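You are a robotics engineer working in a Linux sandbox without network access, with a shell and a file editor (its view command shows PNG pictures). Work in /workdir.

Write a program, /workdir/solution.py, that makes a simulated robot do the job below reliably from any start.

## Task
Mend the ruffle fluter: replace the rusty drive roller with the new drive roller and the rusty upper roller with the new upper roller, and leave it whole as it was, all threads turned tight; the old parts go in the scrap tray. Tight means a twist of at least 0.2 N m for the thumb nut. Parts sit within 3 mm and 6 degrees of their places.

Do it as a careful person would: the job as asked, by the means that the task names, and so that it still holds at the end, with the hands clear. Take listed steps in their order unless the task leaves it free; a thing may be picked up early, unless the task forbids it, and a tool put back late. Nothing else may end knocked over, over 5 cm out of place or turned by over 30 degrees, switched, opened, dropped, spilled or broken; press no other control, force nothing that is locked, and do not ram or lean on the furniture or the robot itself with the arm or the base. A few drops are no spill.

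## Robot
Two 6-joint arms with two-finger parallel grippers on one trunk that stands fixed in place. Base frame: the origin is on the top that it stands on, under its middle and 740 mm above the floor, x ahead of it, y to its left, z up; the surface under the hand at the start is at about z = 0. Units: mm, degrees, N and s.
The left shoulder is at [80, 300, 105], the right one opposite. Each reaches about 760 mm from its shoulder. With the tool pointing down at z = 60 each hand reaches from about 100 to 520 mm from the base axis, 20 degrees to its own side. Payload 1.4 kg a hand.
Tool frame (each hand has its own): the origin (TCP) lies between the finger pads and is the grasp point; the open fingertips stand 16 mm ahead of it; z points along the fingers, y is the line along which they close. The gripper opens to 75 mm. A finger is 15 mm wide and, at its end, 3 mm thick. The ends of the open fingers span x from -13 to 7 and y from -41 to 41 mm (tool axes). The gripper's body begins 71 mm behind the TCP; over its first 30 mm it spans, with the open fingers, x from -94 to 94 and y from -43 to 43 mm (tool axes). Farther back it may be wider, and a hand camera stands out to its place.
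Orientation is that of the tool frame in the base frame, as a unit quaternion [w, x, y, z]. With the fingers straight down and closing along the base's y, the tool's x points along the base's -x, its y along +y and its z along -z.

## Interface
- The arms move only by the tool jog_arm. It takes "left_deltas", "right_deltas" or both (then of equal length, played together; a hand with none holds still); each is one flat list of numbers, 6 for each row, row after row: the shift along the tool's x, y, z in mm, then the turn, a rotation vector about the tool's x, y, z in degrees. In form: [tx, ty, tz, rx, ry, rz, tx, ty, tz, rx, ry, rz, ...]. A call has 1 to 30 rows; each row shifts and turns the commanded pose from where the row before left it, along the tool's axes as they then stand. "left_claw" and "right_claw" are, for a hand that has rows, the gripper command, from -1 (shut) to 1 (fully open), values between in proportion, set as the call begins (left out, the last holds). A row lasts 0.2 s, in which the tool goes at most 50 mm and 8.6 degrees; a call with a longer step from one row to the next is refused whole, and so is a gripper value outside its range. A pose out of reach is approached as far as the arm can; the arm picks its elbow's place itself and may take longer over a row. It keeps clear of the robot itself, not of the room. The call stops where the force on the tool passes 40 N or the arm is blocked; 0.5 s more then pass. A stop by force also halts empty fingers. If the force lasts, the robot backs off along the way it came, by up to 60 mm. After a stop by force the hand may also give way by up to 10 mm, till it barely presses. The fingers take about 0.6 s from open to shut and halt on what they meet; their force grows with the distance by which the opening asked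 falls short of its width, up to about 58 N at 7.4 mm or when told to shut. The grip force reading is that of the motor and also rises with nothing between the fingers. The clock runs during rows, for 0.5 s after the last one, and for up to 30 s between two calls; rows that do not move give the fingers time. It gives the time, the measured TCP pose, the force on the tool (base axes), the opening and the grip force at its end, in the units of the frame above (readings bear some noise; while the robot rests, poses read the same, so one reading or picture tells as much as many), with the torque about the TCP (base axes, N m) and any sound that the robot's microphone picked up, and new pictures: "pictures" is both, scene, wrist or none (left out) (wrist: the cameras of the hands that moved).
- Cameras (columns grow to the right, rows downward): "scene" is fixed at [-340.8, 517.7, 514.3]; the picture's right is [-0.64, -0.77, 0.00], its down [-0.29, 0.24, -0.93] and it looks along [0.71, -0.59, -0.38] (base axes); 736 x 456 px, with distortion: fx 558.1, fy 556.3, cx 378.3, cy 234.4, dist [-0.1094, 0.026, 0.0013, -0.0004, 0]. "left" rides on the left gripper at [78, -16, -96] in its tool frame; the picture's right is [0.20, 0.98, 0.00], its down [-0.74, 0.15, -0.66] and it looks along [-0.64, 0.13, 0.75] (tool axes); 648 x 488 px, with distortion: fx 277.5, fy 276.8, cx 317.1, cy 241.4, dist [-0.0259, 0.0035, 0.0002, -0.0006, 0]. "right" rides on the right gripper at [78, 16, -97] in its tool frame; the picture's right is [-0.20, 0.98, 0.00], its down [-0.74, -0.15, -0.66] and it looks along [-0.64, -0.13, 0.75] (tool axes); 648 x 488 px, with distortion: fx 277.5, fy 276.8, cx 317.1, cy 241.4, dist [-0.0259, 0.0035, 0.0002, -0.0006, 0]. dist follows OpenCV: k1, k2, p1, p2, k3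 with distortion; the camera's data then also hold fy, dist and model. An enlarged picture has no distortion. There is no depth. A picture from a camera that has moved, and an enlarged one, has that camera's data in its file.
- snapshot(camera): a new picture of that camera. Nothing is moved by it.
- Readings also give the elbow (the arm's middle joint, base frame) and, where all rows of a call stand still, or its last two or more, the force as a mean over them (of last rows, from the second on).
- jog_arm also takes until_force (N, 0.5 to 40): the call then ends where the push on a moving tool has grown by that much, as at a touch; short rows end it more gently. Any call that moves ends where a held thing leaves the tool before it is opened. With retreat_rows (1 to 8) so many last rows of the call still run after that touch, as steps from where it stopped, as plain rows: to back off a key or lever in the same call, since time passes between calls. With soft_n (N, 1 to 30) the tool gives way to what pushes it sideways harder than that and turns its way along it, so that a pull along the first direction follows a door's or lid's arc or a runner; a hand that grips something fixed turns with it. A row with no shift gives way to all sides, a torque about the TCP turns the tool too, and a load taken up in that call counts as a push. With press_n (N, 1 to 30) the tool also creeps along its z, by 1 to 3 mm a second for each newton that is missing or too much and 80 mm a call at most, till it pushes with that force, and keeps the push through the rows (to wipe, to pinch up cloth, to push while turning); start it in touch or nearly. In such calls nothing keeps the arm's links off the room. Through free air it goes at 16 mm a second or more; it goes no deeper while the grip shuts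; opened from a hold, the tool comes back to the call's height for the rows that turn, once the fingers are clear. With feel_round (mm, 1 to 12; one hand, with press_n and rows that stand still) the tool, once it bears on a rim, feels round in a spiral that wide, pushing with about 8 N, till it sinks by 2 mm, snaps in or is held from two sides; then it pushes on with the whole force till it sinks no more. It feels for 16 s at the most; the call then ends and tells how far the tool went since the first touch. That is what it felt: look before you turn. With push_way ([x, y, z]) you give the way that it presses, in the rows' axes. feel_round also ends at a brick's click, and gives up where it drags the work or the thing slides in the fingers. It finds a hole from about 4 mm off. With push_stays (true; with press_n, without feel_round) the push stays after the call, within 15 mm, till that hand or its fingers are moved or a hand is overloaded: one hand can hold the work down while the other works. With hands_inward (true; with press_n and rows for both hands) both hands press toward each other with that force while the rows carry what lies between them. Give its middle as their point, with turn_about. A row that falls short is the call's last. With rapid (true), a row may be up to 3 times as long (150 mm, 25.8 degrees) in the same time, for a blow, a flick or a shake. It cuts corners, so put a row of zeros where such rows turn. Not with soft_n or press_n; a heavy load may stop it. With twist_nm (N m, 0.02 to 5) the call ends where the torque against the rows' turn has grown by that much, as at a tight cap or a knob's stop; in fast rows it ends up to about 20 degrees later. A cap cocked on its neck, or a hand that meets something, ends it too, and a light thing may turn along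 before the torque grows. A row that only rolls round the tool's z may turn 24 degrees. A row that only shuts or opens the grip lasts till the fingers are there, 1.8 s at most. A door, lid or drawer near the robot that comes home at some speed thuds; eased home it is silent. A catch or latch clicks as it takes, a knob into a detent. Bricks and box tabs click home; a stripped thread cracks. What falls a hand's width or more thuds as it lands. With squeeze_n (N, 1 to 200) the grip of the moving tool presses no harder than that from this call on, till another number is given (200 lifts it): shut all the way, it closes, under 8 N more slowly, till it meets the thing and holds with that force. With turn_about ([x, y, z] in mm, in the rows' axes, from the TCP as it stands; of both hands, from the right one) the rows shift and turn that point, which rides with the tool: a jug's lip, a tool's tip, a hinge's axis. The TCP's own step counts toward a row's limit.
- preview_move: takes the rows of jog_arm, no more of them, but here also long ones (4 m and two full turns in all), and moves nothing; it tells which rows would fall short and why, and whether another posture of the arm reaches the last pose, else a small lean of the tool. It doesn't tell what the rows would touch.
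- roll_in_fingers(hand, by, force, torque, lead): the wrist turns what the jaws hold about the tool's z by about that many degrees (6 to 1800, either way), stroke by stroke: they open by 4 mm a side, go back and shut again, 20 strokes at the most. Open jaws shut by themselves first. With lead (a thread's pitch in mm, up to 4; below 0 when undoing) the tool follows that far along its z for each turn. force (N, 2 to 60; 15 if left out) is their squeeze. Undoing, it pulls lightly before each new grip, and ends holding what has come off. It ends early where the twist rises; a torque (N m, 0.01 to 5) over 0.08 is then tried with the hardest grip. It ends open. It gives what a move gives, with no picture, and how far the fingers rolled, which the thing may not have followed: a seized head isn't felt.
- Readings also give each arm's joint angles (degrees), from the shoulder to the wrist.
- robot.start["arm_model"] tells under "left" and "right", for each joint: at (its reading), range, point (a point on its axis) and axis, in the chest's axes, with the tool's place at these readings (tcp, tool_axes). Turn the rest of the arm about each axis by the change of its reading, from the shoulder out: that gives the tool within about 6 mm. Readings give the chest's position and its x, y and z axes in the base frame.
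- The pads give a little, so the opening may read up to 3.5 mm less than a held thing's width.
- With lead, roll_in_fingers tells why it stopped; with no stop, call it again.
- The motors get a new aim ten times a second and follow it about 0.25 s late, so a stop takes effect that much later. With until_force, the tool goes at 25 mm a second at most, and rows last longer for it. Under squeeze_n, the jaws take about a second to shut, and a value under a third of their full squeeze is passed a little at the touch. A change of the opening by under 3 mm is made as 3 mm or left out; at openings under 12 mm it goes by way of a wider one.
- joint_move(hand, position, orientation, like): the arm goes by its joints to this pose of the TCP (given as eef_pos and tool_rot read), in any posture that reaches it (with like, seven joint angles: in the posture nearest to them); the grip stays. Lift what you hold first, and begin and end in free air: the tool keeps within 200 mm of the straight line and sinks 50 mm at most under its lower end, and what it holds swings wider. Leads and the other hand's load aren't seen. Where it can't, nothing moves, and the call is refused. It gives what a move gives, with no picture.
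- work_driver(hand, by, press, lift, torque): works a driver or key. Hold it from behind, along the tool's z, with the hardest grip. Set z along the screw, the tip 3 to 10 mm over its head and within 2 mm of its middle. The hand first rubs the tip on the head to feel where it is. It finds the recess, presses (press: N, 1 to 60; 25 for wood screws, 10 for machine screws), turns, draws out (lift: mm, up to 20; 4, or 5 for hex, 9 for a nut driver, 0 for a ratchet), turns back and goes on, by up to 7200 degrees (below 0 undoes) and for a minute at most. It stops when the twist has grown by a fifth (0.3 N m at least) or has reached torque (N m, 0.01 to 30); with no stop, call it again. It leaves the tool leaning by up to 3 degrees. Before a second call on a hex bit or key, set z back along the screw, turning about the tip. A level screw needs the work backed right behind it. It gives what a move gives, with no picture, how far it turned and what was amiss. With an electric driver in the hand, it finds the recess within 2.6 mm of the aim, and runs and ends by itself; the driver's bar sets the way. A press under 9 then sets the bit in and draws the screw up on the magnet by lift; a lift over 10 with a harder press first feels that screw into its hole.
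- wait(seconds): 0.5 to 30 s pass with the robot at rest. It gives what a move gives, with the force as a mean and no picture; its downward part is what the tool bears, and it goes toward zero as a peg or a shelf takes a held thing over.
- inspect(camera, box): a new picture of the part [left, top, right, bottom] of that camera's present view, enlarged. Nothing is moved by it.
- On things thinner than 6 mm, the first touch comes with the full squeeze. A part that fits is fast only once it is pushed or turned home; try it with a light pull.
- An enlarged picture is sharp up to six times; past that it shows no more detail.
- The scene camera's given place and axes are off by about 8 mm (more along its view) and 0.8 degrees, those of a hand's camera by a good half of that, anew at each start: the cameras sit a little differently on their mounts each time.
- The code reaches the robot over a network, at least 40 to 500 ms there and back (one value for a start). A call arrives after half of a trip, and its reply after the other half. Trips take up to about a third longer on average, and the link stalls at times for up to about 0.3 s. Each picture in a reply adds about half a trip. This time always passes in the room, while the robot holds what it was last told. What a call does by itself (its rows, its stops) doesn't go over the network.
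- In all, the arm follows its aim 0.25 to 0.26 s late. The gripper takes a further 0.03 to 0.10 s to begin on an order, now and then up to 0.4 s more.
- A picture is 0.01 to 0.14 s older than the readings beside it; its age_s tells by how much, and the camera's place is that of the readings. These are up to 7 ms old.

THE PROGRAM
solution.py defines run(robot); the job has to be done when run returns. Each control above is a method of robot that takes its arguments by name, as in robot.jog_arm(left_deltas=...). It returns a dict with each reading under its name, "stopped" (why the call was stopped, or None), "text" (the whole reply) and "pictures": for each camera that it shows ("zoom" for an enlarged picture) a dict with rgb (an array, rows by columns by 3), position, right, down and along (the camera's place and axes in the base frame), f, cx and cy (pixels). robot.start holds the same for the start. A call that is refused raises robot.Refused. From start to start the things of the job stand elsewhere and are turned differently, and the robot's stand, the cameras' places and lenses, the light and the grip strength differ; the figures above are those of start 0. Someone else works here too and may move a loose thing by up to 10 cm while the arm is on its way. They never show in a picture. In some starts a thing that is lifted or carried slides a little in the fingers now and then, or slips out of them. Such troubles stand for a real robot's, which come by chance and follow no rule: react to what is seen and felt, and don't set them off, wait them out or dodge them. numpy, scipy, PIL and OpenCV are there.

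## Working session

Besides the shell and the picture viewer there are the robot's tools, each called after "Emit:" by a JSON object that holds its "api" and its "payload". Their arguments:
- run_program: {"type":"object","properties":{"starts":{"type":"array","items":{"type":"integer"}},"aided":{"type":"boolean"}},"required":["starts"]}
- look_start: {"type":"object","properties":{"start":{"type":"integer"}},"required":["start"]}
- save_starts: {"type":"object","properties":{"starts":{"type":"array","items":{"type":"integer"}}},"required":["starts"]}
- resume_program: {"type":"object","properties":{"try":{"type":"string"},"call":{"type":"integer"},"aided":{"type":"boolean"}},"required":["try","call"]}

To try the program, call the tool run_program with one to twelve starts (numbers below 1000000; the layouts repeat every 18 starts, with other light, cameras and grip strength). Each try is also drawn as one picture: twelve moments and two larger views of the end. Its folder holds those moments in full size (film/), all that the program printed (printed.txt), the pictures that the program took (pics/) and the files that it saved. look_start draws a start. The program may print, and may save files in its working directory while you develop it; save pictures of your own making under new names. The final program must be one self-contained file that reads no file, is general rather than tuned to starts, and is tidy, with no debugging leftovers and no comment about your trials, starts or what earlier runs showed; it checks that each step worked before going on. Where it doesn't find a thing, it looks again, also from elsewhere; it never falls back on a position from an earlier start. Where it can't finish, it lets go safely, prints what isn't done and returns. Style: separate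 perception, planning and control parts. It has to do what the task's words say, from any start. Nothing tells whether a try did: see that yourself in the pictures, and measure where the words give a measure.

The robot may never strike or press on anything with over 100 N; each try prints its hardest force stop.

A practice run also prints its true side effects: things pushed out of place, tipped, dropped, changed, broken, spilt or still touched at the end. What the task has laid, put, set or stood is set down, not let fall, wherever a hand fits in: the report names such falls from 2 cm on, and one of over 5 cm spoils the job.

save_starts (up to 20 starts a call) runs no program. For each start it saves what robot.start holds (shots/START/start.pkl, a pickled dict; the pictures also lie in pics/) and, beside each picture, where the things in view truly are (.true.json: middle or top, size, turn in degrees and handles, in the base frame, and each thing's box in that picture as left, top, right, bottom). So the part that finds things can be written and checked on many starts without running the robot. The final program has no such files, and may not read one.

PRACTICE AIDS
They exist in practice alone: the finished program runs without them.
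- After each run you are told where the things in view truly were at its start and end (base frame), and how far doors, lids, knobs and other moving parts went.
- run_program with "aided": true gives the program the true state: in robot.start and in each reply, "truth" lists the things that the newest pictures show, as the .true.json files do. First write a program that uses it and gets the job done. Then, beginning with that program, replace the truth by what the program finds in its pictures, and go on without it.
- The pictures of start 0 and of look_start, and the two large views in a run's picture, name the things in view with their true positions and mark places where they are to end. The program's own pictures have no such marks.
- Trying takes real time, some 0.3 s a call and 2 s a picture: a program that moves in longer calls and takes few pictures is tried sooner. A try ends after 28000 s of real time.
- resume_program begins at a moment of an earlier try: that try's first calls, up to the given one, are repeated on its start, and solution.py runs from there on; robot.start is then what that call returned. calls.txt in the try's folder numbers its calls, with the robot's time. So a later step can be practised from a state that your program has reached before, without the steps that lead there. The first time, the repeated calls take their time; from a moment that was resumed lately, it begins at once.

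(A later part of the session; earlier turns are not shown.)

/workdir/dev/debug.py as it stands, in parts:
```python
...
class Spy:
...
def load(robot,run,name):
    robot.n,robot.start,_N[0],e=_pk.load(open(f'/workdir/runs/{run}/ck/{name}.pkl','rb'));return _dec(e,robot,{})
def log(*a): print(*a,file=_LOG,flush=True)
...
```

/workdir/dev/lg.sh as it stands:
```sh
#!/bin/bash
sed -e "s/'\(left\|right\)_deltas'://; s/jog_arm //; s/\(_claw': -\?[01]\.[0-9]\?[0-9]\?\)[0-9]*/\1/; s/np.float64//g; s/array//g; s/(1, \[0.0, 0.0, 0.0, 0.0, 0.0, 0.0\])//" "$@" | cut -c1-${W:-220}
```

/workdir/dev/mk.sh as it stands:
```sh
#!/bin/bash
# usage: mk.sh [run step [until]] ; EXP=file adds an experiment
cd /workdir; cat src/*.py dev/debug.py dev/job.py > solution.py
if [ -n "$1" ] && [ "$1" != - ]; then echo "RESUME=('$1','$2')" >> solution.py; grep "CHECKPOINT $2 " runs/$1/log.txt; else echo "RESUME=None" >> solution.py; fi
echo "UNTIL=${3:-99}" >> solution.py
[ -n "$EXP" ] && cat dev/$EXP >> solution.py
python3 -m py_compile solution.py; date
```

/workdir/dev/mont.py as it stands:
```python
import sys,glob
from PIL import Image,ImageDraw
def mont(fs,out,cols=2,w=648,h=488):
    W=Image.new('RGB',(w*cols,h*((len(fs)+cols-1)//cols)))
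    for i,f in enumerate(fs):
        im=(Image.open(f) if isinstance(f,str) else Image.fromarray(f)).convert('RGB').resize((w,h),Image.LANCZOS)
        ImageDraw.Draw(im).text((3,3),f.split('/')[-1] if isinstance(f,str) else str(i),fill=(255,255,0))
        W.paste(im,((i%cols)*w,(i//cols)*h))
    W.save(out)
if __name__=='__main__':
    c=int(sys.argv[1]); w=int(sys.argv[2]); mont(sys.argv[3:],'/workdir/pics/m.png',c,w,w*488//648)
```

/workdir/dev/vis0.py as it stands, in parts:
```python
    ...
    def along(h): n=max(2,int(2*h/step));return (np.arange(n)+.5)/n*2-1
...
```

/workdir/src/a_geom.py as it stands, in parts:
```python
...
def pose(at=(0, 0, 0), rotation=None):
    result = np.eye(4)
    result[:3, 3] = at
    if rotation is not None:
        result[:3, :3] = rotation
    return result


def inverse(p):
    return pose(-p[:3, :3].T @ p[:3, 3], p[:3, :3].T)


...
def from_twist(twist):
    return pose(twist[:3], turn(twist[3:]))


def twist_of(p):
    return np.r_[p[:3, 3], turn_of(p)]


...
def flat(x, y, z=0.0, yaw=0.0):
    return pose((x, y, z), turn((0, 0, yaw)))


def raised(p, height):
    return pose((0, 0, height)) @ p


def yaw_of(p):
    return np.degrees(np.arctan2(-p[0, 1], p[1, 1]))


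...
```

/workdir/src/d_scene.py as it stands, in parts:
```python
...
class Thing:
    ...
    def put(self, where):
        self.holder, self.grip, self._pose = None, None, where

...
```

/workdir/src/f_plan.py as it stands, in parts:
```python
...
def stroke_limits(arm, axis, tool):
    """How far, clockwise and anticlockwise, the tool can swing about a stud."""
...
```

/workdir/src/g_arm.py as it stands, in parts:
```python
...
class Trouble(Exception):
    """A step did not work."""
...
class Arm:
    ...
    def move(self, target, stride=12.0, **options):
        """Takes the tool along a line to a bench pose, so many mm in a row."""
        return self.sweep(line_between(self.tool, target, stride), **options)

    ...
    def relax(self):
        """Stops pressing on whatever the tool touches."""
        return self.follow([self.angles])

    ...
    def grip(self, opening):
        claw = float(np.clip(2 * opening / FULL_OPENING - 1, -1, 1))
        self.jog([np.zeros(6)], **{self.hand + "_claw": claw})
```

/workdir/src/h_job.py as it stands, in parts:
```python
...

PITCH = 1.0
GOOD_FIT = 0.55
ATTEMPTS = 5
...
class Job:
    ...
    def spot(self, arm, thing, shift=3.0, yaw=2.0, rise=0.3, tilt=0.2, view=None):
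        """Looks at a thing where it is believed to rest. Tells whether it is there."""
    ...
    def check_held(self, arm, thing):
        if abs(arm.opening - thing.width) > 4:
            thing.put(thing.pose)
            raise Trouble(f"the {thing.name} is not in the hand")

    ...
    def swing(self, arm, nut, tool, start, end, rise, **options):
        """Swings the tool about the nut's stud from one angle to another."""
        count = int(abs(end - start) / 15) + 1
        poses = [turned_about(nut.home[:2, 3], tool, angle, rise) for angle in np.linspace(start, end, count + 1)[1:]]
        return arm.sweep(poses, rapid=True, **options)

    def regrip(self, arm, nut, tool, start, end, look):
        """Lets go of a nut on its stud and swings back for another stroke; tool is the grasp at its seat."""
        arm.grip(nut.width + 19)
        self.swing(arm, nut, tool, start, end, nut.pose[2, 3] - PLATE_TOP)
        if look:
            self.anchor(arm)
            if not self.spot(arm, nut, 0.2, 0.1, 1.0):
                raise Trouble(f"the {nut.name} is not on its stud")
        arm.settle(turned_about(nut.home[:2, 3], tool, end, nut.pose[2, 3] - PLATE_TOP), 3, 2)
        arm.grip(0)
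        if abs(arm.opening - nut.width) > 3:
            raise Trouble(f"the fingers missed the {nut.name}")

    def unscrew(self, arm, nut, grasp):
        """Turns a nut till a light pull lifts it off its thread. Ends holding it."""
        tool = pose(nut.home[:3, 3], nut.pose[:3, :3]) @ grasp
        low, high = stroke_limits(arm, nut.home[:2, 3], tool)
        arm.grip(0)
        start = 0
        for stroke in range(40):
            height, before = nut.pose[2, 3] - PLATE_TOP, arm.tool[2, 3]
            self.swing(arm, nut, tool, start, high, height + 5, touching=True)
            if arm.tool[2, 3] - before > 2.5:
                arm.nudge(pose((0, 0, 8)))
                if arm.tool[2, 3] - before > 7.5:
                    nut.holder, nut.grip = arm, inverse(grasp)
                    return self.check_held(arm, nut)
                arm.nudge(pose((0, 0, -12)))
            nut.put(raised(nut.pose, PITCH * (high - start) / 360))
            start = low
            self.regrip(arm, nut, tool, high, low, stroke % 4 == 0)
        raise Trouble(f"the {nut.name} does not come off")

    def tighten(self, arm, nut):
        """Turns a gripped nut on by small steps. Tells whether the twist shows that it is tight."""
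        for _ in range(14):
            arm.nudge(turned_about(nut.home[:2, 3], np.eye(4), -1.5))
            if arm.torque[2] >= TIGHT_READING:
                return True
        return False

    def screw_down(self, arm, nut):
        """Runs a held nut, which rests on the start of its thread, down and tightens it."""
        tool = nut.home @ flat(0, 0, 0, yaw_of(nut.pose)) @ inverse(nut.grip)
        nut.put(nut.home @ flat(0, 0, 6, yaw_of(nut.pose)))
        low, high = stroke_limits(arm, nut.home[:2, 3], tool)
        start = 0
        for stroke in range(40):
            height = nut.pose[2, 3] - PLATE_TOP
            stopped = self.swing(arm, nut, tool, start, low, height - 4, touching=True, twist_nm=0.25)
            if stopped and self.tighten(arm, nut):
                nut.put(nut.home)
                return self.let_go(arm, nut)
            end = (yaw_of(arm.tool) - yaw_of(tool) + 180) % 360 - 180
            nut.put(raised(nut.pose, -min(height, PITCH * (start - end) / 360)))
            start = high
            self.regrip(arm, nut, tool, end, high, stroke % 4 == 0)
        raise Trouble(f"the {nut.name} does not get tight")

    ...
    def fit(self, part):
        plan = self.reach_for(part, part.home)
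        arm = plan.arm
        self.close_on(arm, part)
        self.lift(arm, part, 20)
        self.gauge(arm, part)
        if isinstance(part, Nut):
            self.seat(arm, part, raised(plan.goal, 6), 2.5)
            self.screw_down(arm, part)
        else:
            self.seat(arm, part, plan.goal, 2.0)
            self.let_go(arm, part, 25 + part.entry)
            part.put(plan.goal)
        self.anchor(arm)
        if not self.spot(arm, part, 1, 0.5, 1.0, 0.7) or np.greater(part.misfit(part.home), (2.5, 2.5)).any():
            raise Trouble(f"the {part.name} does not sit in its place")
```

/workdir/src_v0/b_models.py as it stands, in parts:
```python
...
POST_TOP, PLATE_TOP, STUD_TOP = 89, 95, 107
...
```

```bash
cd /workdir && cat > dev/tr.py <<'E'
import pickle,sys,glob
run,name,a,b=sys.argv[1],sys.argv[2],int(sys.argv[3]),int(sys.argv[4])
for n in range(a,b+1):
    try: f,kw,o=pickle.load(open(f'/workdir/runs/{run}/rec/{n:04d}.pkl','rb'))
    except FileNotFoundError: continue
    if f!='jog_arm': continue
    h='left' if 'left_deltas' in kw else 'right'
    print(n,len(kw[h+'_deltas'])//6,kw.get(h+'_claw',''),o[h+'_eef_pos'],o[h+'_joint angles'][-1],o[h+'_opening'],[{k:v for k,v in t.items() if k not in('name','size','box','boxes','handles')} for t in o.get('truth',[]) if name in t['name']][:int(sys.argv[5]) if len(sys.argv)>5 else 1])
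E
python3 dev/tr.py 016_start0 nut 86 129 | cut -c1-220; python3 dev/tr.py 016_start6 nut 86 99 | cut -c1-220
```

```text
86 1 -1.0 [292.3, -26.2, 139.5] 93.0 24.7 [{'centre': [289.0, -26.0, 117.0], 'yaw': -3.0, 'tilt': 0, 'foot_top_z': [100.0, 134.0]}]
87 13  [284.7, -27.3, 140.2] -74.8 24.7 [{'centre': [289.0, -26.0, 118.0], 'yaw': 177.0, 'tilt': 0, 'foot_top_z': [101.0, 135.0]}]
88 1 0.18666666666666676 [285.3, -27.1, 143.0] -75.2 44.6 [{'centre': [289.0, -26.0, 118.0], 'yaw': 177.0, 'tilt': 0, 'foot_top_z': [101.0, 135.0]}]
89 13  [290.7, -24.6, 140.3] 93.0 44.6 [{'centre': [289.0, -26.0, 118.0], 'yaw': 177.0, 'tilt': 0, 'foot_top_z': [101.0, 135.0]}]
90 1 -1.0 [291.0, -24.7, 140.2] 93.0 24.7 [{'centre': [289.0, -26.0, 118.0], 'yaw': 177.0, 'tilt': 0, 'foot_top_z': [101.0, 135.0]}]
91 13  [285.9, -28.3, 142.1] -75.2 24.7 [{'centre': [289.0, -26.0, 120.0], 'yaw': -4.0, 'tilt': 0, 'foot_top_z': [103.0, 137.0]}]
92 1 0.18666666666666676 [285.9, -28.1, 142.1] -75.4 44.6 [{'centre': [289.0, -26.0, 118.0], 'yaw': -4.0, 'tilt': 0, 'foot_top_z': [101.0, 135.0]}]
93 13  [289.6, -24.3, 142.5] 93.0 44.6 [{'centre': [289.0, -26.0, 118.0], 'yaw': -4.0, 'tilt': 0, 'foot_top_z': [101.0, 135.0]}]
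96 1  [291.2, -25.6, 142.1] 93.1 44.6 [{'centre': [289.0, -26.0, 118.0], 'yaw': -4.0, 'tilt': 0, 'foot_top_z': [101.0, 135.0]}]
97 1 -1.0 [291.3, -25.6, 142.1] 93.1 24.7 [{'centre': [289.0, -26.0, 118.0], 'yaw': -4.0, 'tilt': 0, 'foot_top_z': [101.0, 135.0]}]
98 13  [284.8, -27.6, 142.2] -75.1 24.7 [{'centre': [289.0, -26.0, 118.0], 'yaw': 176.0, 'tilt': 1, 'foot_top_z': [101.0, 135.0]}]
99 1 0.18666666666666676 [284.6, -27.5, 143.1] -75.1 44.6 [{'centre': [289.0, -26.0, 118.0], 'yaw': 175.0, 'tilt': 0, 'foot_top_z': [101.0, 135.0]}]
100 13  [289.6, -25.2, 140.6] 92.9 44.6 [{'centre': [289.0, -26.0, 118.0], 'yaw': 175.0, 'tilt': 0, 'foot_top_z': [101.0, 135.0]}]
101 1 -1.0 [289.5, -24.9, 141.0] 93.1 24.7 [{'centre': [289.0, -26.0, 119.0], 'yaw': 177.0, 'tilt': 2, 'foot_top_z': [101.0, 136.0]}]
102 13  [285.6, -28.4, 142.4] -75.4 24.7 [{'centre': [289.0, -26.0, 120.0], 'yaw': -4.0, 'tilt': 2, 'foot_top_z': [103.0, 138.0]}]
103 1 0.18666666666666676 [284.9, -27.8, 142.4] -75.3 44.9 [{'centre': [289.0, -26.0, 118.0], 'yaw': -2.0, 'tilt': 0, 'foot_top_z': [101.0, 135.0]}]
104 13  [289.1, -25.9, 140.6] 93.4 44.9 [{'centre': [289.0, -26.0, 118.0], 'yaw': -2.0, 'tilt': 0, 'foot_top_z': [101.0, 135.0]}]
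105 1  [290.6, -27.1, 140.5] 93.3 44.9 [{'centre': [289.0, -26.0, 118.0], 'yaw': -2.0, 'tilt': 0, 'foot_top_z': [101.0, 135.0]}]
106 1 -1.0 [290.6, -27.1, 140.9] 93.4 25.2 [{'centre': [288.0, -27.0, 119.0], 'yaw': -2.0, 'tilt': 5, 'foot_top_z': [100.0, 137.0]}]
107 13  [285.3, -26.7, 142.3] -75.4 25.2 [{'centre': [289.0, -25.0, 121.0], 'yaw': 178.0, 'tilt': 4, 'foot_top_z': [102.0, 139.0]}]
108 1 0.18666666666666676 [285.4, -26.4, 142.3] -75.6 44.2 [{'centre': [289.0, -26.0, 118.0], 'yaw': 178.0, 'tilt': 0, 'foot_top_z': [101.0, 135.0]}]
109 13  [290.9, -25.2, 141.9] 93.0 44.2 [{'centre': [289.0, -26.0, 118.0], 'yaw': 178.0, 'tilt': 0, 'foot_top_z': [101.0, 135.0]}]
110 1 -1.0 [290.8, -24.8, 141.5] 93.1 24.7 [{'centre': [289.0, -26.0, 118.0], 'yaw': 178.0, 'tilt': 0, 'foot_top_z': [101.0, 135.0]}]
111 13  [284.3, -27.4, 142.6] -72.8 24.7 [{'centre': [289.0, -26.0, 118.0], 'yaw': -180.0, 'tilt': 0, 'foot_top_z': [101.0, 135.0]}]
112 1 0.18666666666666676 [284.7, -27.9, 142.1] -72.4 44.6 [{'centre': [289.0, -26.0, 118.0], 'yaw': 180.0, 'tilt': 0, 'foot_top_z': [101.0, 135.0]}]
113 13  [289.0, -25.9, 143.1] 96.5 44.6 [{'centre': [289.0, -26.0, 118.0], 'yaw': 180.0, 'tilt': 0, 'foot_top_z': [101.0, 135.0]}]
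116 1  [293.4, -25.4, 140.0] 93.3 44.6 [{'centre': [289.0, -26.0, 118.0], 'yaw': 180.0, 'tilt': 0, 'foot_top_z': [101.0, 135.0]}]
117 1 -1.0 [292.8, -26.3, 139.9] 92.9 24.7 [{'centre': [289.0, -26.0, 118.0], 'yaw': 180.0, 'tilt': 0, 'foot_top_z': [101.0, 135.0]}]
118 13  [300.3, -8.0, 141.8] -8.6 0.0 [{'centre': [289.0, -26.0, 118.0], 'yaw': 175.0, 'tilt': 0, 'foot_top_z': [101.0, 135.0]}]
119 1 0.18666666666666676 [298.5, -10.2, 141.9] -8.6 44.4 [{'centre': [289.0, -26.0, 118.0], 'yaw': 175.0, 'tilt': 0, 'foot_top_z': [101.0, 135.0]}]
120 15  [286.5, -30.1, 141.1] 93.3 44.4 [{'centre': [289.0, -26.0, 118.0], 'yaw': 175.0, 'tilt': 0, 'foot_top_z': [101.0, 135.0]}]
121 1  [293.1, -26.5, 140.4] 93.2 44.4 [{'centre': [289.0, -26.0, 118.0], 'yaw': 175.0, 'tilt': 0, 'foot_top_z': [101.0, 135.0]}]
122 1 -1.0 [293.0, -26.6, 140.5] 93.2 24.7 [{'centre': [289.0, -26.0, 118.0], 'yaw': 175.0, 'tilt': 0, 'foot_top_z': [101.0, 135.0]}]
123 13  [284.9, -27.5, 142.0] -72.7 24.7 [{'centre': [289.0, -26.0, 118.0], 'yaw': -180.0, 'tilt': 0, 'foot_top_z': [101.0, 135.0]}]
124 1 0.18666666666666676 [284.9, -28.1, 141.2] -72.2 44.6 [{'centre': [289.0, -26.0, 118.0], 'yaw': 180.0, 'tilt': 0, 'foot_top_z': [101.0, 135.0]}]
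125 13  [290.1, -24.7, 142.0] 96.3 44.6 [{'centre': [289.0, -26.0, 118.0], 'yaw': 180.0, 'tilt': 0, 'foot_top_z': [101.0, 135.0]}]
126 1  [293.7, -26.9, 140.6] 93.5 44.6 [{'centre': [289.0, -26.0, 118.0], 'yaw': 180.0, 'tilt': 0, 'foot_top_z': [101.0, 135.0]}]
127 1 -1.0 [293.2, -27.4, 140.0] 93.4 24.7 [{'centre': [289.0, -26.0, 118.0], 'yaw': 180.0, 'tilt': 0, 'foot_top_z': [101.0, 135.0]}]
128 13  [307.0, -15.4, 142.9] 14.9 0.0 [{'centre': [289.0, -26.0, 118.0], 'yaw': 177.0, 'tilt': 0, 'foot_top_z': [101.0, 135.0]}]
129 1  [304.0, -18.9, 151.0] 14.9 0.0 [{'centre': [289.0, -26.0, 118.0], 'yaw': 177.0, 'tilt': 0, 'foot_top_z': [101.0, 135.0]}]
86 13  [291.1, 76.2, 138.2] -87.6 44.7 [{'centre': [289.0, 74.0, 117.0], 'yaw': -3.0, 'tilt': 0, 'foot_top_z': [100.0, 134.0]}]
87 1 -1.0 [291.4, 75.8, 138.2] -87.6 24.6 [{'centre': [289.0, 74.0, 117.0], 'yaw': -3.0, 'tilt': 0, 'foot_top_z': [100.0, 134.0]}]
88 13  [286.9, 75.4, 140.6] 79.7 24.6 [{'centre': [289.0, 74.0, 118.0], 'yaw': 177.0, 'tilt': 0, 'foot_top_z': [101.0, 135.0]}]
89 1 0.18666666666666676 [287.1, 74.0, 140.1] 79.5 44.7 [{'centre': [289.0, 74.0, 118.0], 'yaw': 177.0, 'tilt': 0, 'foot_top_z': [101.0, 135.0]}]
90 13  [290.6, 76.9, 138.5] -87.5 44.7 [{'centre': [289.0, 74.0, 118.0], 'yaw': 177.0, 'tilt': 0, 'foot_top_z': [101.0, 135.0]}]
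91 1  [288.6, 75.5, 138.4] -87.6 44.7 [{'centre': [289.0, 74.0, 118.0], 'yaw': 177.0, 'tilt': 0, 'foot_top_z': [101.0, 135.0]}]
92 1 -1.0 [289.4, 74.0, 138.1] -87.8 24.6 [{'centre': [289.0, 74.0, 118.0], 'yaw': 177.0, 'tilt': 0, 'foot_top_z': [101.0, 135.0]}]
93 13  [289.2, 75.3, 144.9] 80.2 24.6 [{'centre': [289.0, 73.0, 123.0], 'yaw': -3.0, 'tilt': 1, 'foot_top_z': [106.0, 140.0]}]
94 1  [285.4, 78.4, 148.6] 80.2 24.6 [{'centre': [286.0, 76.0, 127.0], 'yaw': -2.0, 'tilt': 2, 'foot_top_z': [109.0, 144.0]}]
95 1  [286.3, 78.9, 145.8] 80.1 24.6 [{'centre': [286.0, 77.0, 124.0], 'yaw': -2.0, 'tilt': 1, 'foot_top_z': [107.0, 141.0]}]
96 1 0.18666666666666676 [285.3, 78.3, 145.8] 80.2 44.7 [{'centre': [282.0, 81.0, 122.0], 'yaw': -1.0, 'tilt': 16, 'foot_top_z': [101.0, 144.0]}]
97 13  [290.4, 75.6, 139.9] -87.4 44.7 [{'centre': [371.0, 138.0, 11.0], 'yaw': 103.0, 'tilt': 74, 'foot_top_z': [-10.0, 32.0]}]
```

```bash
cd /workdir && python3 dev/mont.py 2 648 runs/016_start6/fits/{023,024,006,008}.jpg
```

```text
(no output)
```

View /workdir/pics/m.png

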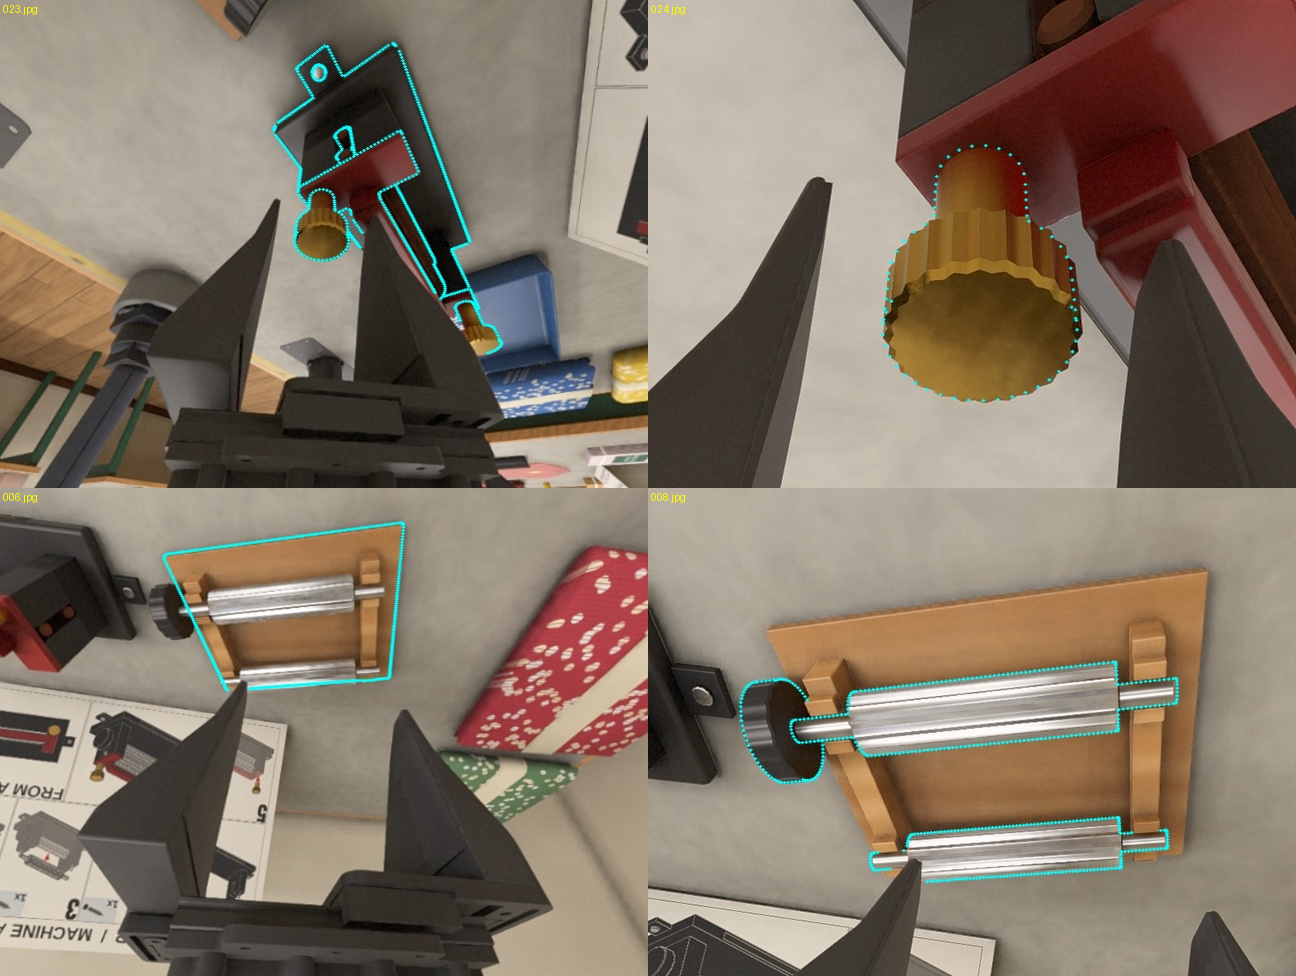

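```bash
cd /workdir && cat > dev/x1.py <<'E'
def run(robot):
    robot=Spy(robot)
    def rows(n): return np.reshape(_pk.load(open(f'/workdir/runs/016_start0/rec/{n:04d}.pkl','rb'))[1]['right_deltas'],(-1,6))
    def go(r,**k):
        o=robot.jog_arm(right_deltas=[float(v) for v in np.ravel(r)],**k)
        log('      ',[(t['centre'],t['yaw'],t['tilt']) for t in o['truth'] if t['name']=='thumb nut'][:1])
    Z=[np.zeros(6)];cw,ccw=rows(109),rows(111)
    go(Z,right_claw=-1.)
    go([[0,0,-8,0,0,0]]);go([[0,0,-8,0,0,0]]);go([[0,0,16,0,0,0]])
    go([[0,0,0,0,0,0]],right_claw=.18)
    go(cw[:3],rapid=True);go(Z,right_claw=-1.);go(cw[3:6],rapid=True)
    back=lambda R:[twist_of(inverse(from_twist(r))) for r in R[::-1]]
    go(back(cw[3:6]),rapid=True);go(back(cw[:3]),rapid=True)
    go([[0,0,-8,0,0,0]]);go([[0,0,-8,0,0,0]])
E
EXP=x1.py dev/mk.sh
```

```text
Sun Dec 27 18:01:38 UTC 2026
```

Emit:
{"api": "resume_program", "payload": {"try": "016_start0", "call": 112, "aided": true}}

```text
start 0: the program ran to its end; ended at 247 s after 12 calls; force stops 0; side effects: fluter nut1 is still touched; picture: runs/017_start0/film.png
truly, at the start (base frame, mm): new drive roller middle [200.0, 175.0, 35.0], turned 168.0 degrees; new upper roller middle [280.0, 168.0, 35.0], turned 168.0 degrees; fluter yoke middle [310.0, -100.0, 101.0], turned -90.0 degrees; thumb nut middle [289.0, -26.0, 112.0], turned -90.0 degrees; thumb nut middle [331.0, -174.0, 112.0], turned -90.0 degrees; rusty drive roller middle [310.0, -110.0, 52.0], turned 179.0 degrees; rusty upper roller middle [310.0, -100.0, 80.0], turned -177.0 degrees; scrap tray top [310.0, -390.0, 4.0], turned -90.0 degrees; scrap tray middle [310.0, -390.0, 15.0], turned -90.0 degrees; roller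 cradle middle [240.0, 177.0, 19.0], turned -102.0 degrees; fabric remnant middle [345.0, 510.0, 15.0], turned -88.0 degrees; leaflet middle [579.0, -70.0, 133.0], turned -83.0 degrees; fabric remnant middle [625.0, 510.0, 15.0], turned -91.0 degrees; notions box middle [80.0, 572.0, 60.0], turned 0.0 degrees; fabric remnant middle [345.0, -710.0, 15.0], turned -93.0 degrees
truly, at the end (base frame, mm): new drive roller middle [200.0, 175.0, 35.0], turned 168.0 degrees; new upper roller middle [280.0, 168.0, 35.0], turned 168.0 degrees; fluter yoke middle [310.0, -100.0, 101.0], turned -90.0 degrees; thumb nut middle [289.0, -26.0, 132.0], turned -139.0 degrees; thumb nut middle [331.0, -174.0, 112.0], turned -90.0 degrees; rusty drive roller middle [310.0, -110.0, 52.0], turned 179.0 degrees; rusty upper roller middle [310.0, -100.0, 80.0], turned -177.0 degrees; scrap tray top [310.0, -390.0, 4.0], turned -90.0 degrees; fabric remnant middle [345.0, 510.0, 15.0], turned -88.0 degrees; roller cradle middle [240.0, 177.0, 19.0], turned -102.0 degrees; notions box middle [80.0, 572.0, 60.0], turned 0.0 degrees; leaflet middle [579.0, -70.0, 133.0], turned -83.0 degrees; scrap tray middle [310.0, -390.0, 15.0], turned -90.0 degrees; fabric remnant middle [625.0, 510.0, 15.0], turned -91.0 degrees
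```

```bash
cd /workdir; W=200 dev/lg.sh runs/017_start0/log.txt
```

```text
  #1 t234.8 { , 'right_claw': -1.0} -> p[284.7, -27.6, 142.2] F[0.3, 0.1, 0.2] M[0.01, 0.0, -0.05] op24.7 g58.3  
       [([289.0, -26.0, 118.0], 180.0, 0)]
  #2 t235.7 { (1, [0.0, 0.0, -8.0, 0.0, 0.0, 0.0])} -> p[284.4, -27.5, 148.3] F[-1.0, -2.2, -4.1] M[0.06, -0.02, -0.05] op24.7 g58.0  
       [([289.0, -25.0, 124.0], 180.0, 0)]
  #3 t236.6 { (1, [0.0, 0.0, -8.0, 0.0, 0.0, 0.0])} -> p[284.3, -27.6, 160.6] F[-2.1, -1.9, -3.3] M[0.05, 0.01, 0.0] op24.7 g57.8  
       [([289.0, -26.0, 136.0], 180.0, 1)]
  #4 t237.5 { (1, [0.0, 0.0, 16.0, 0.0, 0.0, 0.0])} -> p[284.1, -26.8, 147.3] F[3.0, 3.2, 1.2] M[-0.05, 0.02, 0.01] op24.7 g58.4  
       [([289.0, -26.0, 123.0], 180.0, 0)]
  #5 t238.6 { , 'right_claw': 0.18} -> p[284.0, -27.0, 147.0] F[1.3, 1.8, 0.7] M[0.0, 0.07, 0.0] op44.6 g0.1  
       [([289.0, -26.0, 118.0], 180.0, 0)]
  #6 t239.9 { (3, [2.0, -4.0, 7.4, 2.1, 0.9, 42.5]), 'rapid': True} -> p[282.8, -25.4, 143.3] F[-4.6, -4.7, -3.5] M[0.01, -0.01, 0.06] op44.6 g0.1  
       [([289.0, -26.0, 118.0], 180.0, 0)]
  #7 t241.1 { , 'right_claw': -1.0} -> p[285.6, -25.1, 143.3] F[-2.7, -3.2, 0.0] M[0.01, -0.05, 0.05] op24.7 g58.1  
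       [([289.0, -26.0, 118.0], 180.0, 0)]
  #8 t242.3 { (3, [0.7, 0.5, -0.2, 2.0, 0.6, 41.5]), 'rapid': True} -> p[288.0, -23.6, 143.5] F[1.8, 1.5, 1.2] M[-0.07, 0.23, 0.1] op24.7 g57.9  
       [([289.0, -26.0, 118.0], 138.0, 0)]
  #9 t243.7 { (3, [-0.8, -0.3, 0.2, -2.0, -0.6, -41.5]), 'rapid': True} -> p[286.2, -24.4, 143.8] F[4.0, 7.5, 6.6] M[-0.1, 0.01, -0.08] op24.7 g57.6  
       [([289.0, -26.0, 118.0], 178.0, 0)]
  #10 t245.0 { (3, [-0.8, 4.3, -7.5, -2.1, -0.9, -42.5]), 'rapid': True} -> p[284.5, -26.0, 144.3] F[5.8, 6.8, 2.0] M[-0.05, -0.01, -0.07] op24.7 g58.2  
       [([290.0, -26.0, 118.0], -139.0, 1)]
  #11 t245.9 { (1, [0.0, 0.0, -8.0, 0.0, 0.0, 0.0])} -> p[284.7, -26.8, 148.6] F[-0.2, -2.1, -4.0] M[0.04, -0.05, -0.04] op24.7 g58.0  
       [([290.0, -26.0, 122.0], -139.0, 1)]
  #12 t246.8 { (1, [0.0, 0.0, -8.0, 0.0, 0.0, 0.0])} -> p[284.6, -27.2, 157.3] F[-0.9, -1.2, -3.5] M[0.05, -0.06, -0.02] op24.7 g57.7  
       [([289.0, -26.0, 132.0], -139.0, 1)]
```

```bash
cd /workdir && python3 - <<'E'
import re
p='src/h_job.py';s=open(p).read()
old=s[s.index('    def unscrew('):s.index('    def tighten(')]
new='''    def pulls_off(self, arm):
        """Tries a gripped nut with a pull, and tells whether it came along."""
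        before = arm.tool
        arm.move(raised(before, 15), 8, touching=True)
        if arm.tool[2, 3] - before[2, 3] > 6:
            return True
        arm.relax()
        return False

    def unscrew(self, arm, nut, grasp):
        """Turns a nut till a pull lifts it off its stud. Ends holding it."""
        tool = pose(nut.home[:3, 3], nut.pose[:3, :3]) @ grasp
        low, high = stroke_limits(arm, nut.home[:2, 3], tool)
        arm.grip(0)
        start = 0
        for stroke in range(40):
            height = min(THREAD_LENGTH, nut.pose[2, 3] - PLATE_TOP + PITCH * (high - start) / 360)
            if self.swing(arm, nut, tool, start, high, height + 2, touching=True):
                raise Trouble(f"the {nut.name} slipped from the fingers")
            if height > THREAD_LENGTH - 1.2 * PITCH and self.pulls_off(arm):
                nut.holder, nut.grip = arm, inverse(grasp)
                return self.check_held(arm, nut)
            nut.put(pose(nut.home[:3, 3] + (0, 0, height), nut.pose[:3, :3]))
            start = low
            self.regrip(arm, nut, tool, high, low, stroke % 4 == 0)
        raise Trouble(f"the {nut.name} does not come off")

'''
s=s.replace(old,new).replace("PITCH = 1.0\n","PITCH, THREAD_LENGTH = 1.0, 6.0\n")
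s=s.replace("self.spot(arm, nut, 0.2, 0.1, 1.0)","self.spot(arm, nut, 0.2, 0.1, 0.15)")
s=s.replace("nut.home @ flat(0, 0, 6, yaw_of(nut.pose))","nut.home @ flat(0, 0, THREAD_LENGTH, yaw_of(nut.pose))").replace("raised(plan.goal, 6)","raised(plan.goal, THREAD_LENGTH)")
open(p,'w').write(s)
E
dev/mk.sh
```

```text
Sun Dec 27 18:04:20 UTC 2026
```

Emit:
{"api": "run_program", "payload": {"starts": [6,0,4,5], "aided": true}}

```text
start 6: the program ran to its end; ended at 953 s after 498 calls; force stops 0; side effects: none; picture: runs/018_start6/film.png
truly, at the start (base frame, mm): new drive roller middle [290.0, 249.0, 35.0], turned -167.0 degrees; new upper roller middle [366.0, 277.0, 35.0], turned -167.0 degrees; fluter yoke middle [310.0, 0.0, 101.0], turned -90.0 degrees; thumb nut middle [289.0, 74.0, 112.0], turned -90.0 degrees; thumb nut middle [331.0, -74.0, 112.0], turned -90.0 degrees; rusty drive roller middle [310.0, -10.0, 52.0], turned 179.0 degrees; rusty upper roller middle [310.0, 0.0, 80.0], turned -177.0 degrees; scrap tray top [310.0, -290.0, 4.0], turned -90.0 degrees; roller cradle middle [326.0, 268.0, 19.0], turned -77.0 degrees; scrap tray middle [310.0, -290.0, 15.0], turned -90.0 degrees; leaflet middle [559.0, 47.0, 133.0], turned -95.0 degrees; fabric remnant middle [345.0, 610.0, 15.0], turned -88.0 degrees; fabric remnant middle [345.0, -610.0, 15.0], turned -93.0 degrees; fabric remnant middle [625.0, 610.0, 15.0], turned -91.0 degrees; fabric remnant middle [625.0, -610.0, 15.0], turned -87.0 degrees
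truly, at the end (base frame, mm): new drive roller middle [310.0, -9.0, 52.0], turned 180.0 degrees; new upper roller middle [310.0, 1.0, 80.0], turned -180.0 degrees; fluter yoke middle [311.0, 0.0, 101.0], turned -90.0 degrees; thumb nut middle [289.0, 74.0, 112.0], turned -120.0 degrees; thumb nut middle [331.0, -74.0, 112.0], turned -119.0 degrees; rusty drive roller middle [280.0, -282.0, 22.0], turned -175.0 degrees; rusty upper roller middle [345.0, -298.0, 18.0], turned 165.0 degrees; scrap tray top [310.0, -290.0, 4.0], turned -90.0 degrees; scrap tray middle [310.0, -290.0, 15.0], turned -90.0 degrees; roller cradle middle [326.0, 268.0, 19.0], turned -77.0 degrees; fabric remnant middle [345.0, -610.0, 15.0], turned -93.0 degrees; notions box middle [80.0, -672.0, 60.0], turned -180.0 degrees; fabric remnant middle [625.0, -610.0, 15.0], turned -87.0 degrees
The fluter is mended and the rusty rollers are in the scrap tray.

start 0: the program ran to its end; ended at 588 s after 337 calls; force stops 0; side effects: none; picture: runs/018_start0/film.png
truly, at the start (base frame, mm): new drive roller middle [200.0, 175.0, 35.0], turned 168.0 degrees; new upper roller middle [280.0, 168.0, 35.0], turned 168.0 degrees; fluter yoke middle [310.0, -100.0, 101.0], turned -90.0 degrees; thumb nut middle [289.0, -26.0, 112.0], turned -90.0 degrees; thumb nut middle [331.0, -174.0, 112.0], turned -90.0 degrees; rusty drive roller middle [310.0, -110.0, 52.0], turned 179.0 degrees; rusty upper roller middle [310.0, -100.0, 80.0], turned -177.0 degrees; scrap tray top [310.0, -390.0, 4.0], turned -90.0 degrees; scrap tray middle [310.0, -390.0, 15.0], turned -90.0 degrees; roller cradle middle [240.0, 177.0, 19.0], turned -102.0 degrees; fabric remnant middle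 [345.0, 510.0, 15.0], turned -88.0 degrees; leaflet middle [579.0, -70.0, 133.0], turned -83.0 degrees; fabric remnant middle [625.0, 510.0, 15.0], turned -91.0 degrees; notions box middle [80.0, 572.0, 60.0], turned 0.0 degrees; fabric remnant middle [345.0, -710.0, 15.0], turned -93.0 degrees
truly, at the end (base frame, mm): new drive roller middle [310.0, -111.0, 52.0], turned -180.0 degrees; new upper roller middle [310.0, -99.0, 80.0], turned -180.0 degrees; fluter yoke middle [310.0, -101.0, 101.0], turned -91.0 degrees; thumb nut middle [112.0, 20.0, 11.0], turned -75.0 degrees; thumb nut middle [190.0, -213.0, 17.0], turned -89.0 degrees; rusty drive roller middle [283.0, -380.0, 22.0], turned -28.0 degrees; rusty upper roller middle [348.0, -395.0, 18.0], turned 164.0 degrees; scrap tray top [310.0, -390.0, 4.0], turned -90.0 degrees; roller cradle middle [239.0, 177.0, 19.0], turned -102.0 degrees; fabric remnant middle [345.0, 510.0, 15.0], turned -88.0 degrees; notions box middle [80.0, 572.0, 60.0], turned 0.0 degrees; leaflet middle [579.0, -70.0, 133.0], turned -83.0 degrees; fabric remnant middle [625.0, 510.0, 15.0], turned -91.0 degrees; scrap tray middle [310.0, -390.0, 15.0], turned -90.0 degrees
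Stopped: the left thumb nut is not where it was. Not done: fit the left thumb nut; fit the right thumb nut; move the hands clear.

start 4: the program ran to its end; ended at 1067 s after 517 calls; force stops 0; side effects: none; picture: runs/018_start4/film.png
truly, at the start (base frame, mm): new drive roller middle [353.0, 344.0, 35.0], turned 171.0 degrees; new upper roller middle [434.0, 341.0, 35.0], turned 171.0 degrees; fluter yoke middle [310.0, 50.0, 101.0], turned -90.0 degrees; thumb nut middle [331.0, -24.0, 112.0], turned -90.0 degrees; rusty drive roller middle [310.0, 40.0, 52.0], turned 179.0 degrees; rusty upper roller middle [310.0, 50.0, 80.0], turned -177.0 degrees; scrap tray top [310.0, -240.0, 4.0], turned -90.0 degrees; roller cradle middle [393.0, 348.0, 19.0], turned -99.0 degrees; scrap tray middle [310.0, -240.0, 15.0], turned -90.0 degrees; fabric remnant middle [345.0, -560.0, 15.0], turned -93.0 degrees; leaflet middle [616.0, -63.0, 133.0], turned -83.0 degrees; fabric remnant middle [625.0, -560.0, 15.0], turned -87.0 degrees; fabric remnant middle [345.0, 660.0, 15.0], turned -88.0 degrees; fabric remnant middle [625.0, 660.0, 15.0], turned -91.0 degrees
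truly, at the end (base frame, mm): new drive roller middle [310.0, 40.0, 52.0], turned 180.0 degrees; new upper roller middle [310.0, 49.0, 80.0], turned 0.0 degrees; fluter yoke middle [311.0, 51.0, 101.0], turned -90.0 degrees; thumb nut middle [289.0, 124.0, 112.0], turned -104.0 degrees; thumb nut middle [331.0, -24.0, 112.0], turned -39.0 degrees; rusty drive roller middle [270.0, -230.0, 22.0], turned -25.0 degrees; rusty upper roller middle [338.0, -249.0, 18.0], turned -15.0 degrees; scrap tray top [310.0, -240.0, 4.0], turned -90.0 degrees; roller cradle middle [392.0, 348.0, 19.0], turned -99.0 degrees; fabric remnant middle [345.0, -560.0, 15.0], turned -93.0 degrees; scrap tray middle [310.0, -240.0, 15.0], turned -90.0 degrees; notions box middle [80.0, -622.0, 60.0], turned -180.0 degrees; fabric remnant middle [345.0, 660.0, 15.0], turned -88.0 degrees; fabric remnant middle [625.0, -560.0, 15.0], turned -87.0 degrees
The fluter is mended and the rusty rollers are in the scrap tray.

start 5: the program ran to its end; ended at 373 s after 181 calls; force stops 0; side effects: none; picture: runs/018_start5/film.png
truly, at the start (base frame, mm): new drive roller middle [223.0, 221.0, 35.0], turned -145.0 degrees; new upper roller middle [284.0, 274.0, 35.0], turned -145.0 degrees; fluter yoke middle [260.0, -50.0, 101.0], turned -90.0 degrees; thumb nut middle [239.0, 24.0, 112.0], turned -90.0 degrees; thumb nut middle [281.0, -124.0, 112.0], turned -90.0 degrees; rusty drive roller middle [260.0, -60.0, 52.0], turned 179.0 degrees; rusty upper roller middle [260.0, -50.0, 80.0], turned -177.0 degrees; scrap tray top [260.0, -340.0, 4.0], turned -90.0 degrees; roller cradle middle [250.0, 251.0, 19.0], turned -55.0 degrees; scrap tray middle [260.0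, -340.0, 15.0], turned -90.0 degrees; fabric remnant middle [295.0, 560.0, 15.0], turned -88.0 degrees; leaflet middle [573.0, -31.0, 133.0], turned -104.0 degrees; fabric remnant middle [575.0, 560.0, 15.0], turned -91.0 degrees; fabric remnant middle [295.0, -660.0, 15.0], turned -93.0 degrees; fabric remnant middle [575.0, -660.0, 15.0], turned -87.0 degrees
truly, at the end (base frame, mm): new drive roller middle [223.0, 221.0, 35.0], turned -145.0 degrees; new upper roller middle [284.0, 274.0, 35.0], turned -145.0 degrees; fluter yoke middle [260.0, -50.0, 101.0], turned -90.0 degrees; thumb nut middle [139.0, 86.0, 17.0], turned -89.0 degrees; thumb nut middle [153.0, -160.0, 11.0], turned -46.0 degrees; rusty drive roller middle [260.0, -60.0, 52.0], turned 179.0 degrees; rusty upper roller middle [260.0, -50.0, 80.0], turned -177.0 degrees; scrap tray top [260.0, -340.0, 4.0], turned -90.0 degrees; roller cradle middle [250.0, 251.0, 19.0], turned -55.0 degrees; fabric remnant middle [295.0, 560.0, 15.0], turned -88.0 degrees; scrap tray middle [260.0, -340.0, 15.0], turned -90.0 degrees; notions box middle [30.0, 622.0, 60.0], turned 0.0 degrees; fabric remnant middle [575.0, 560.0, 15.0], turned -91.0 degrees
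Stopped: the right thumb nut is not where it was set down. Not done: take off the right thumb nut; take off the yoke; scrap the rusty upper roller; scrap the rusty drive roller; fit the new drive roller; fit the new upper roller; fit the yoke; fit the left thumb nut; fit the right thumb nut; move the hands clear.
```

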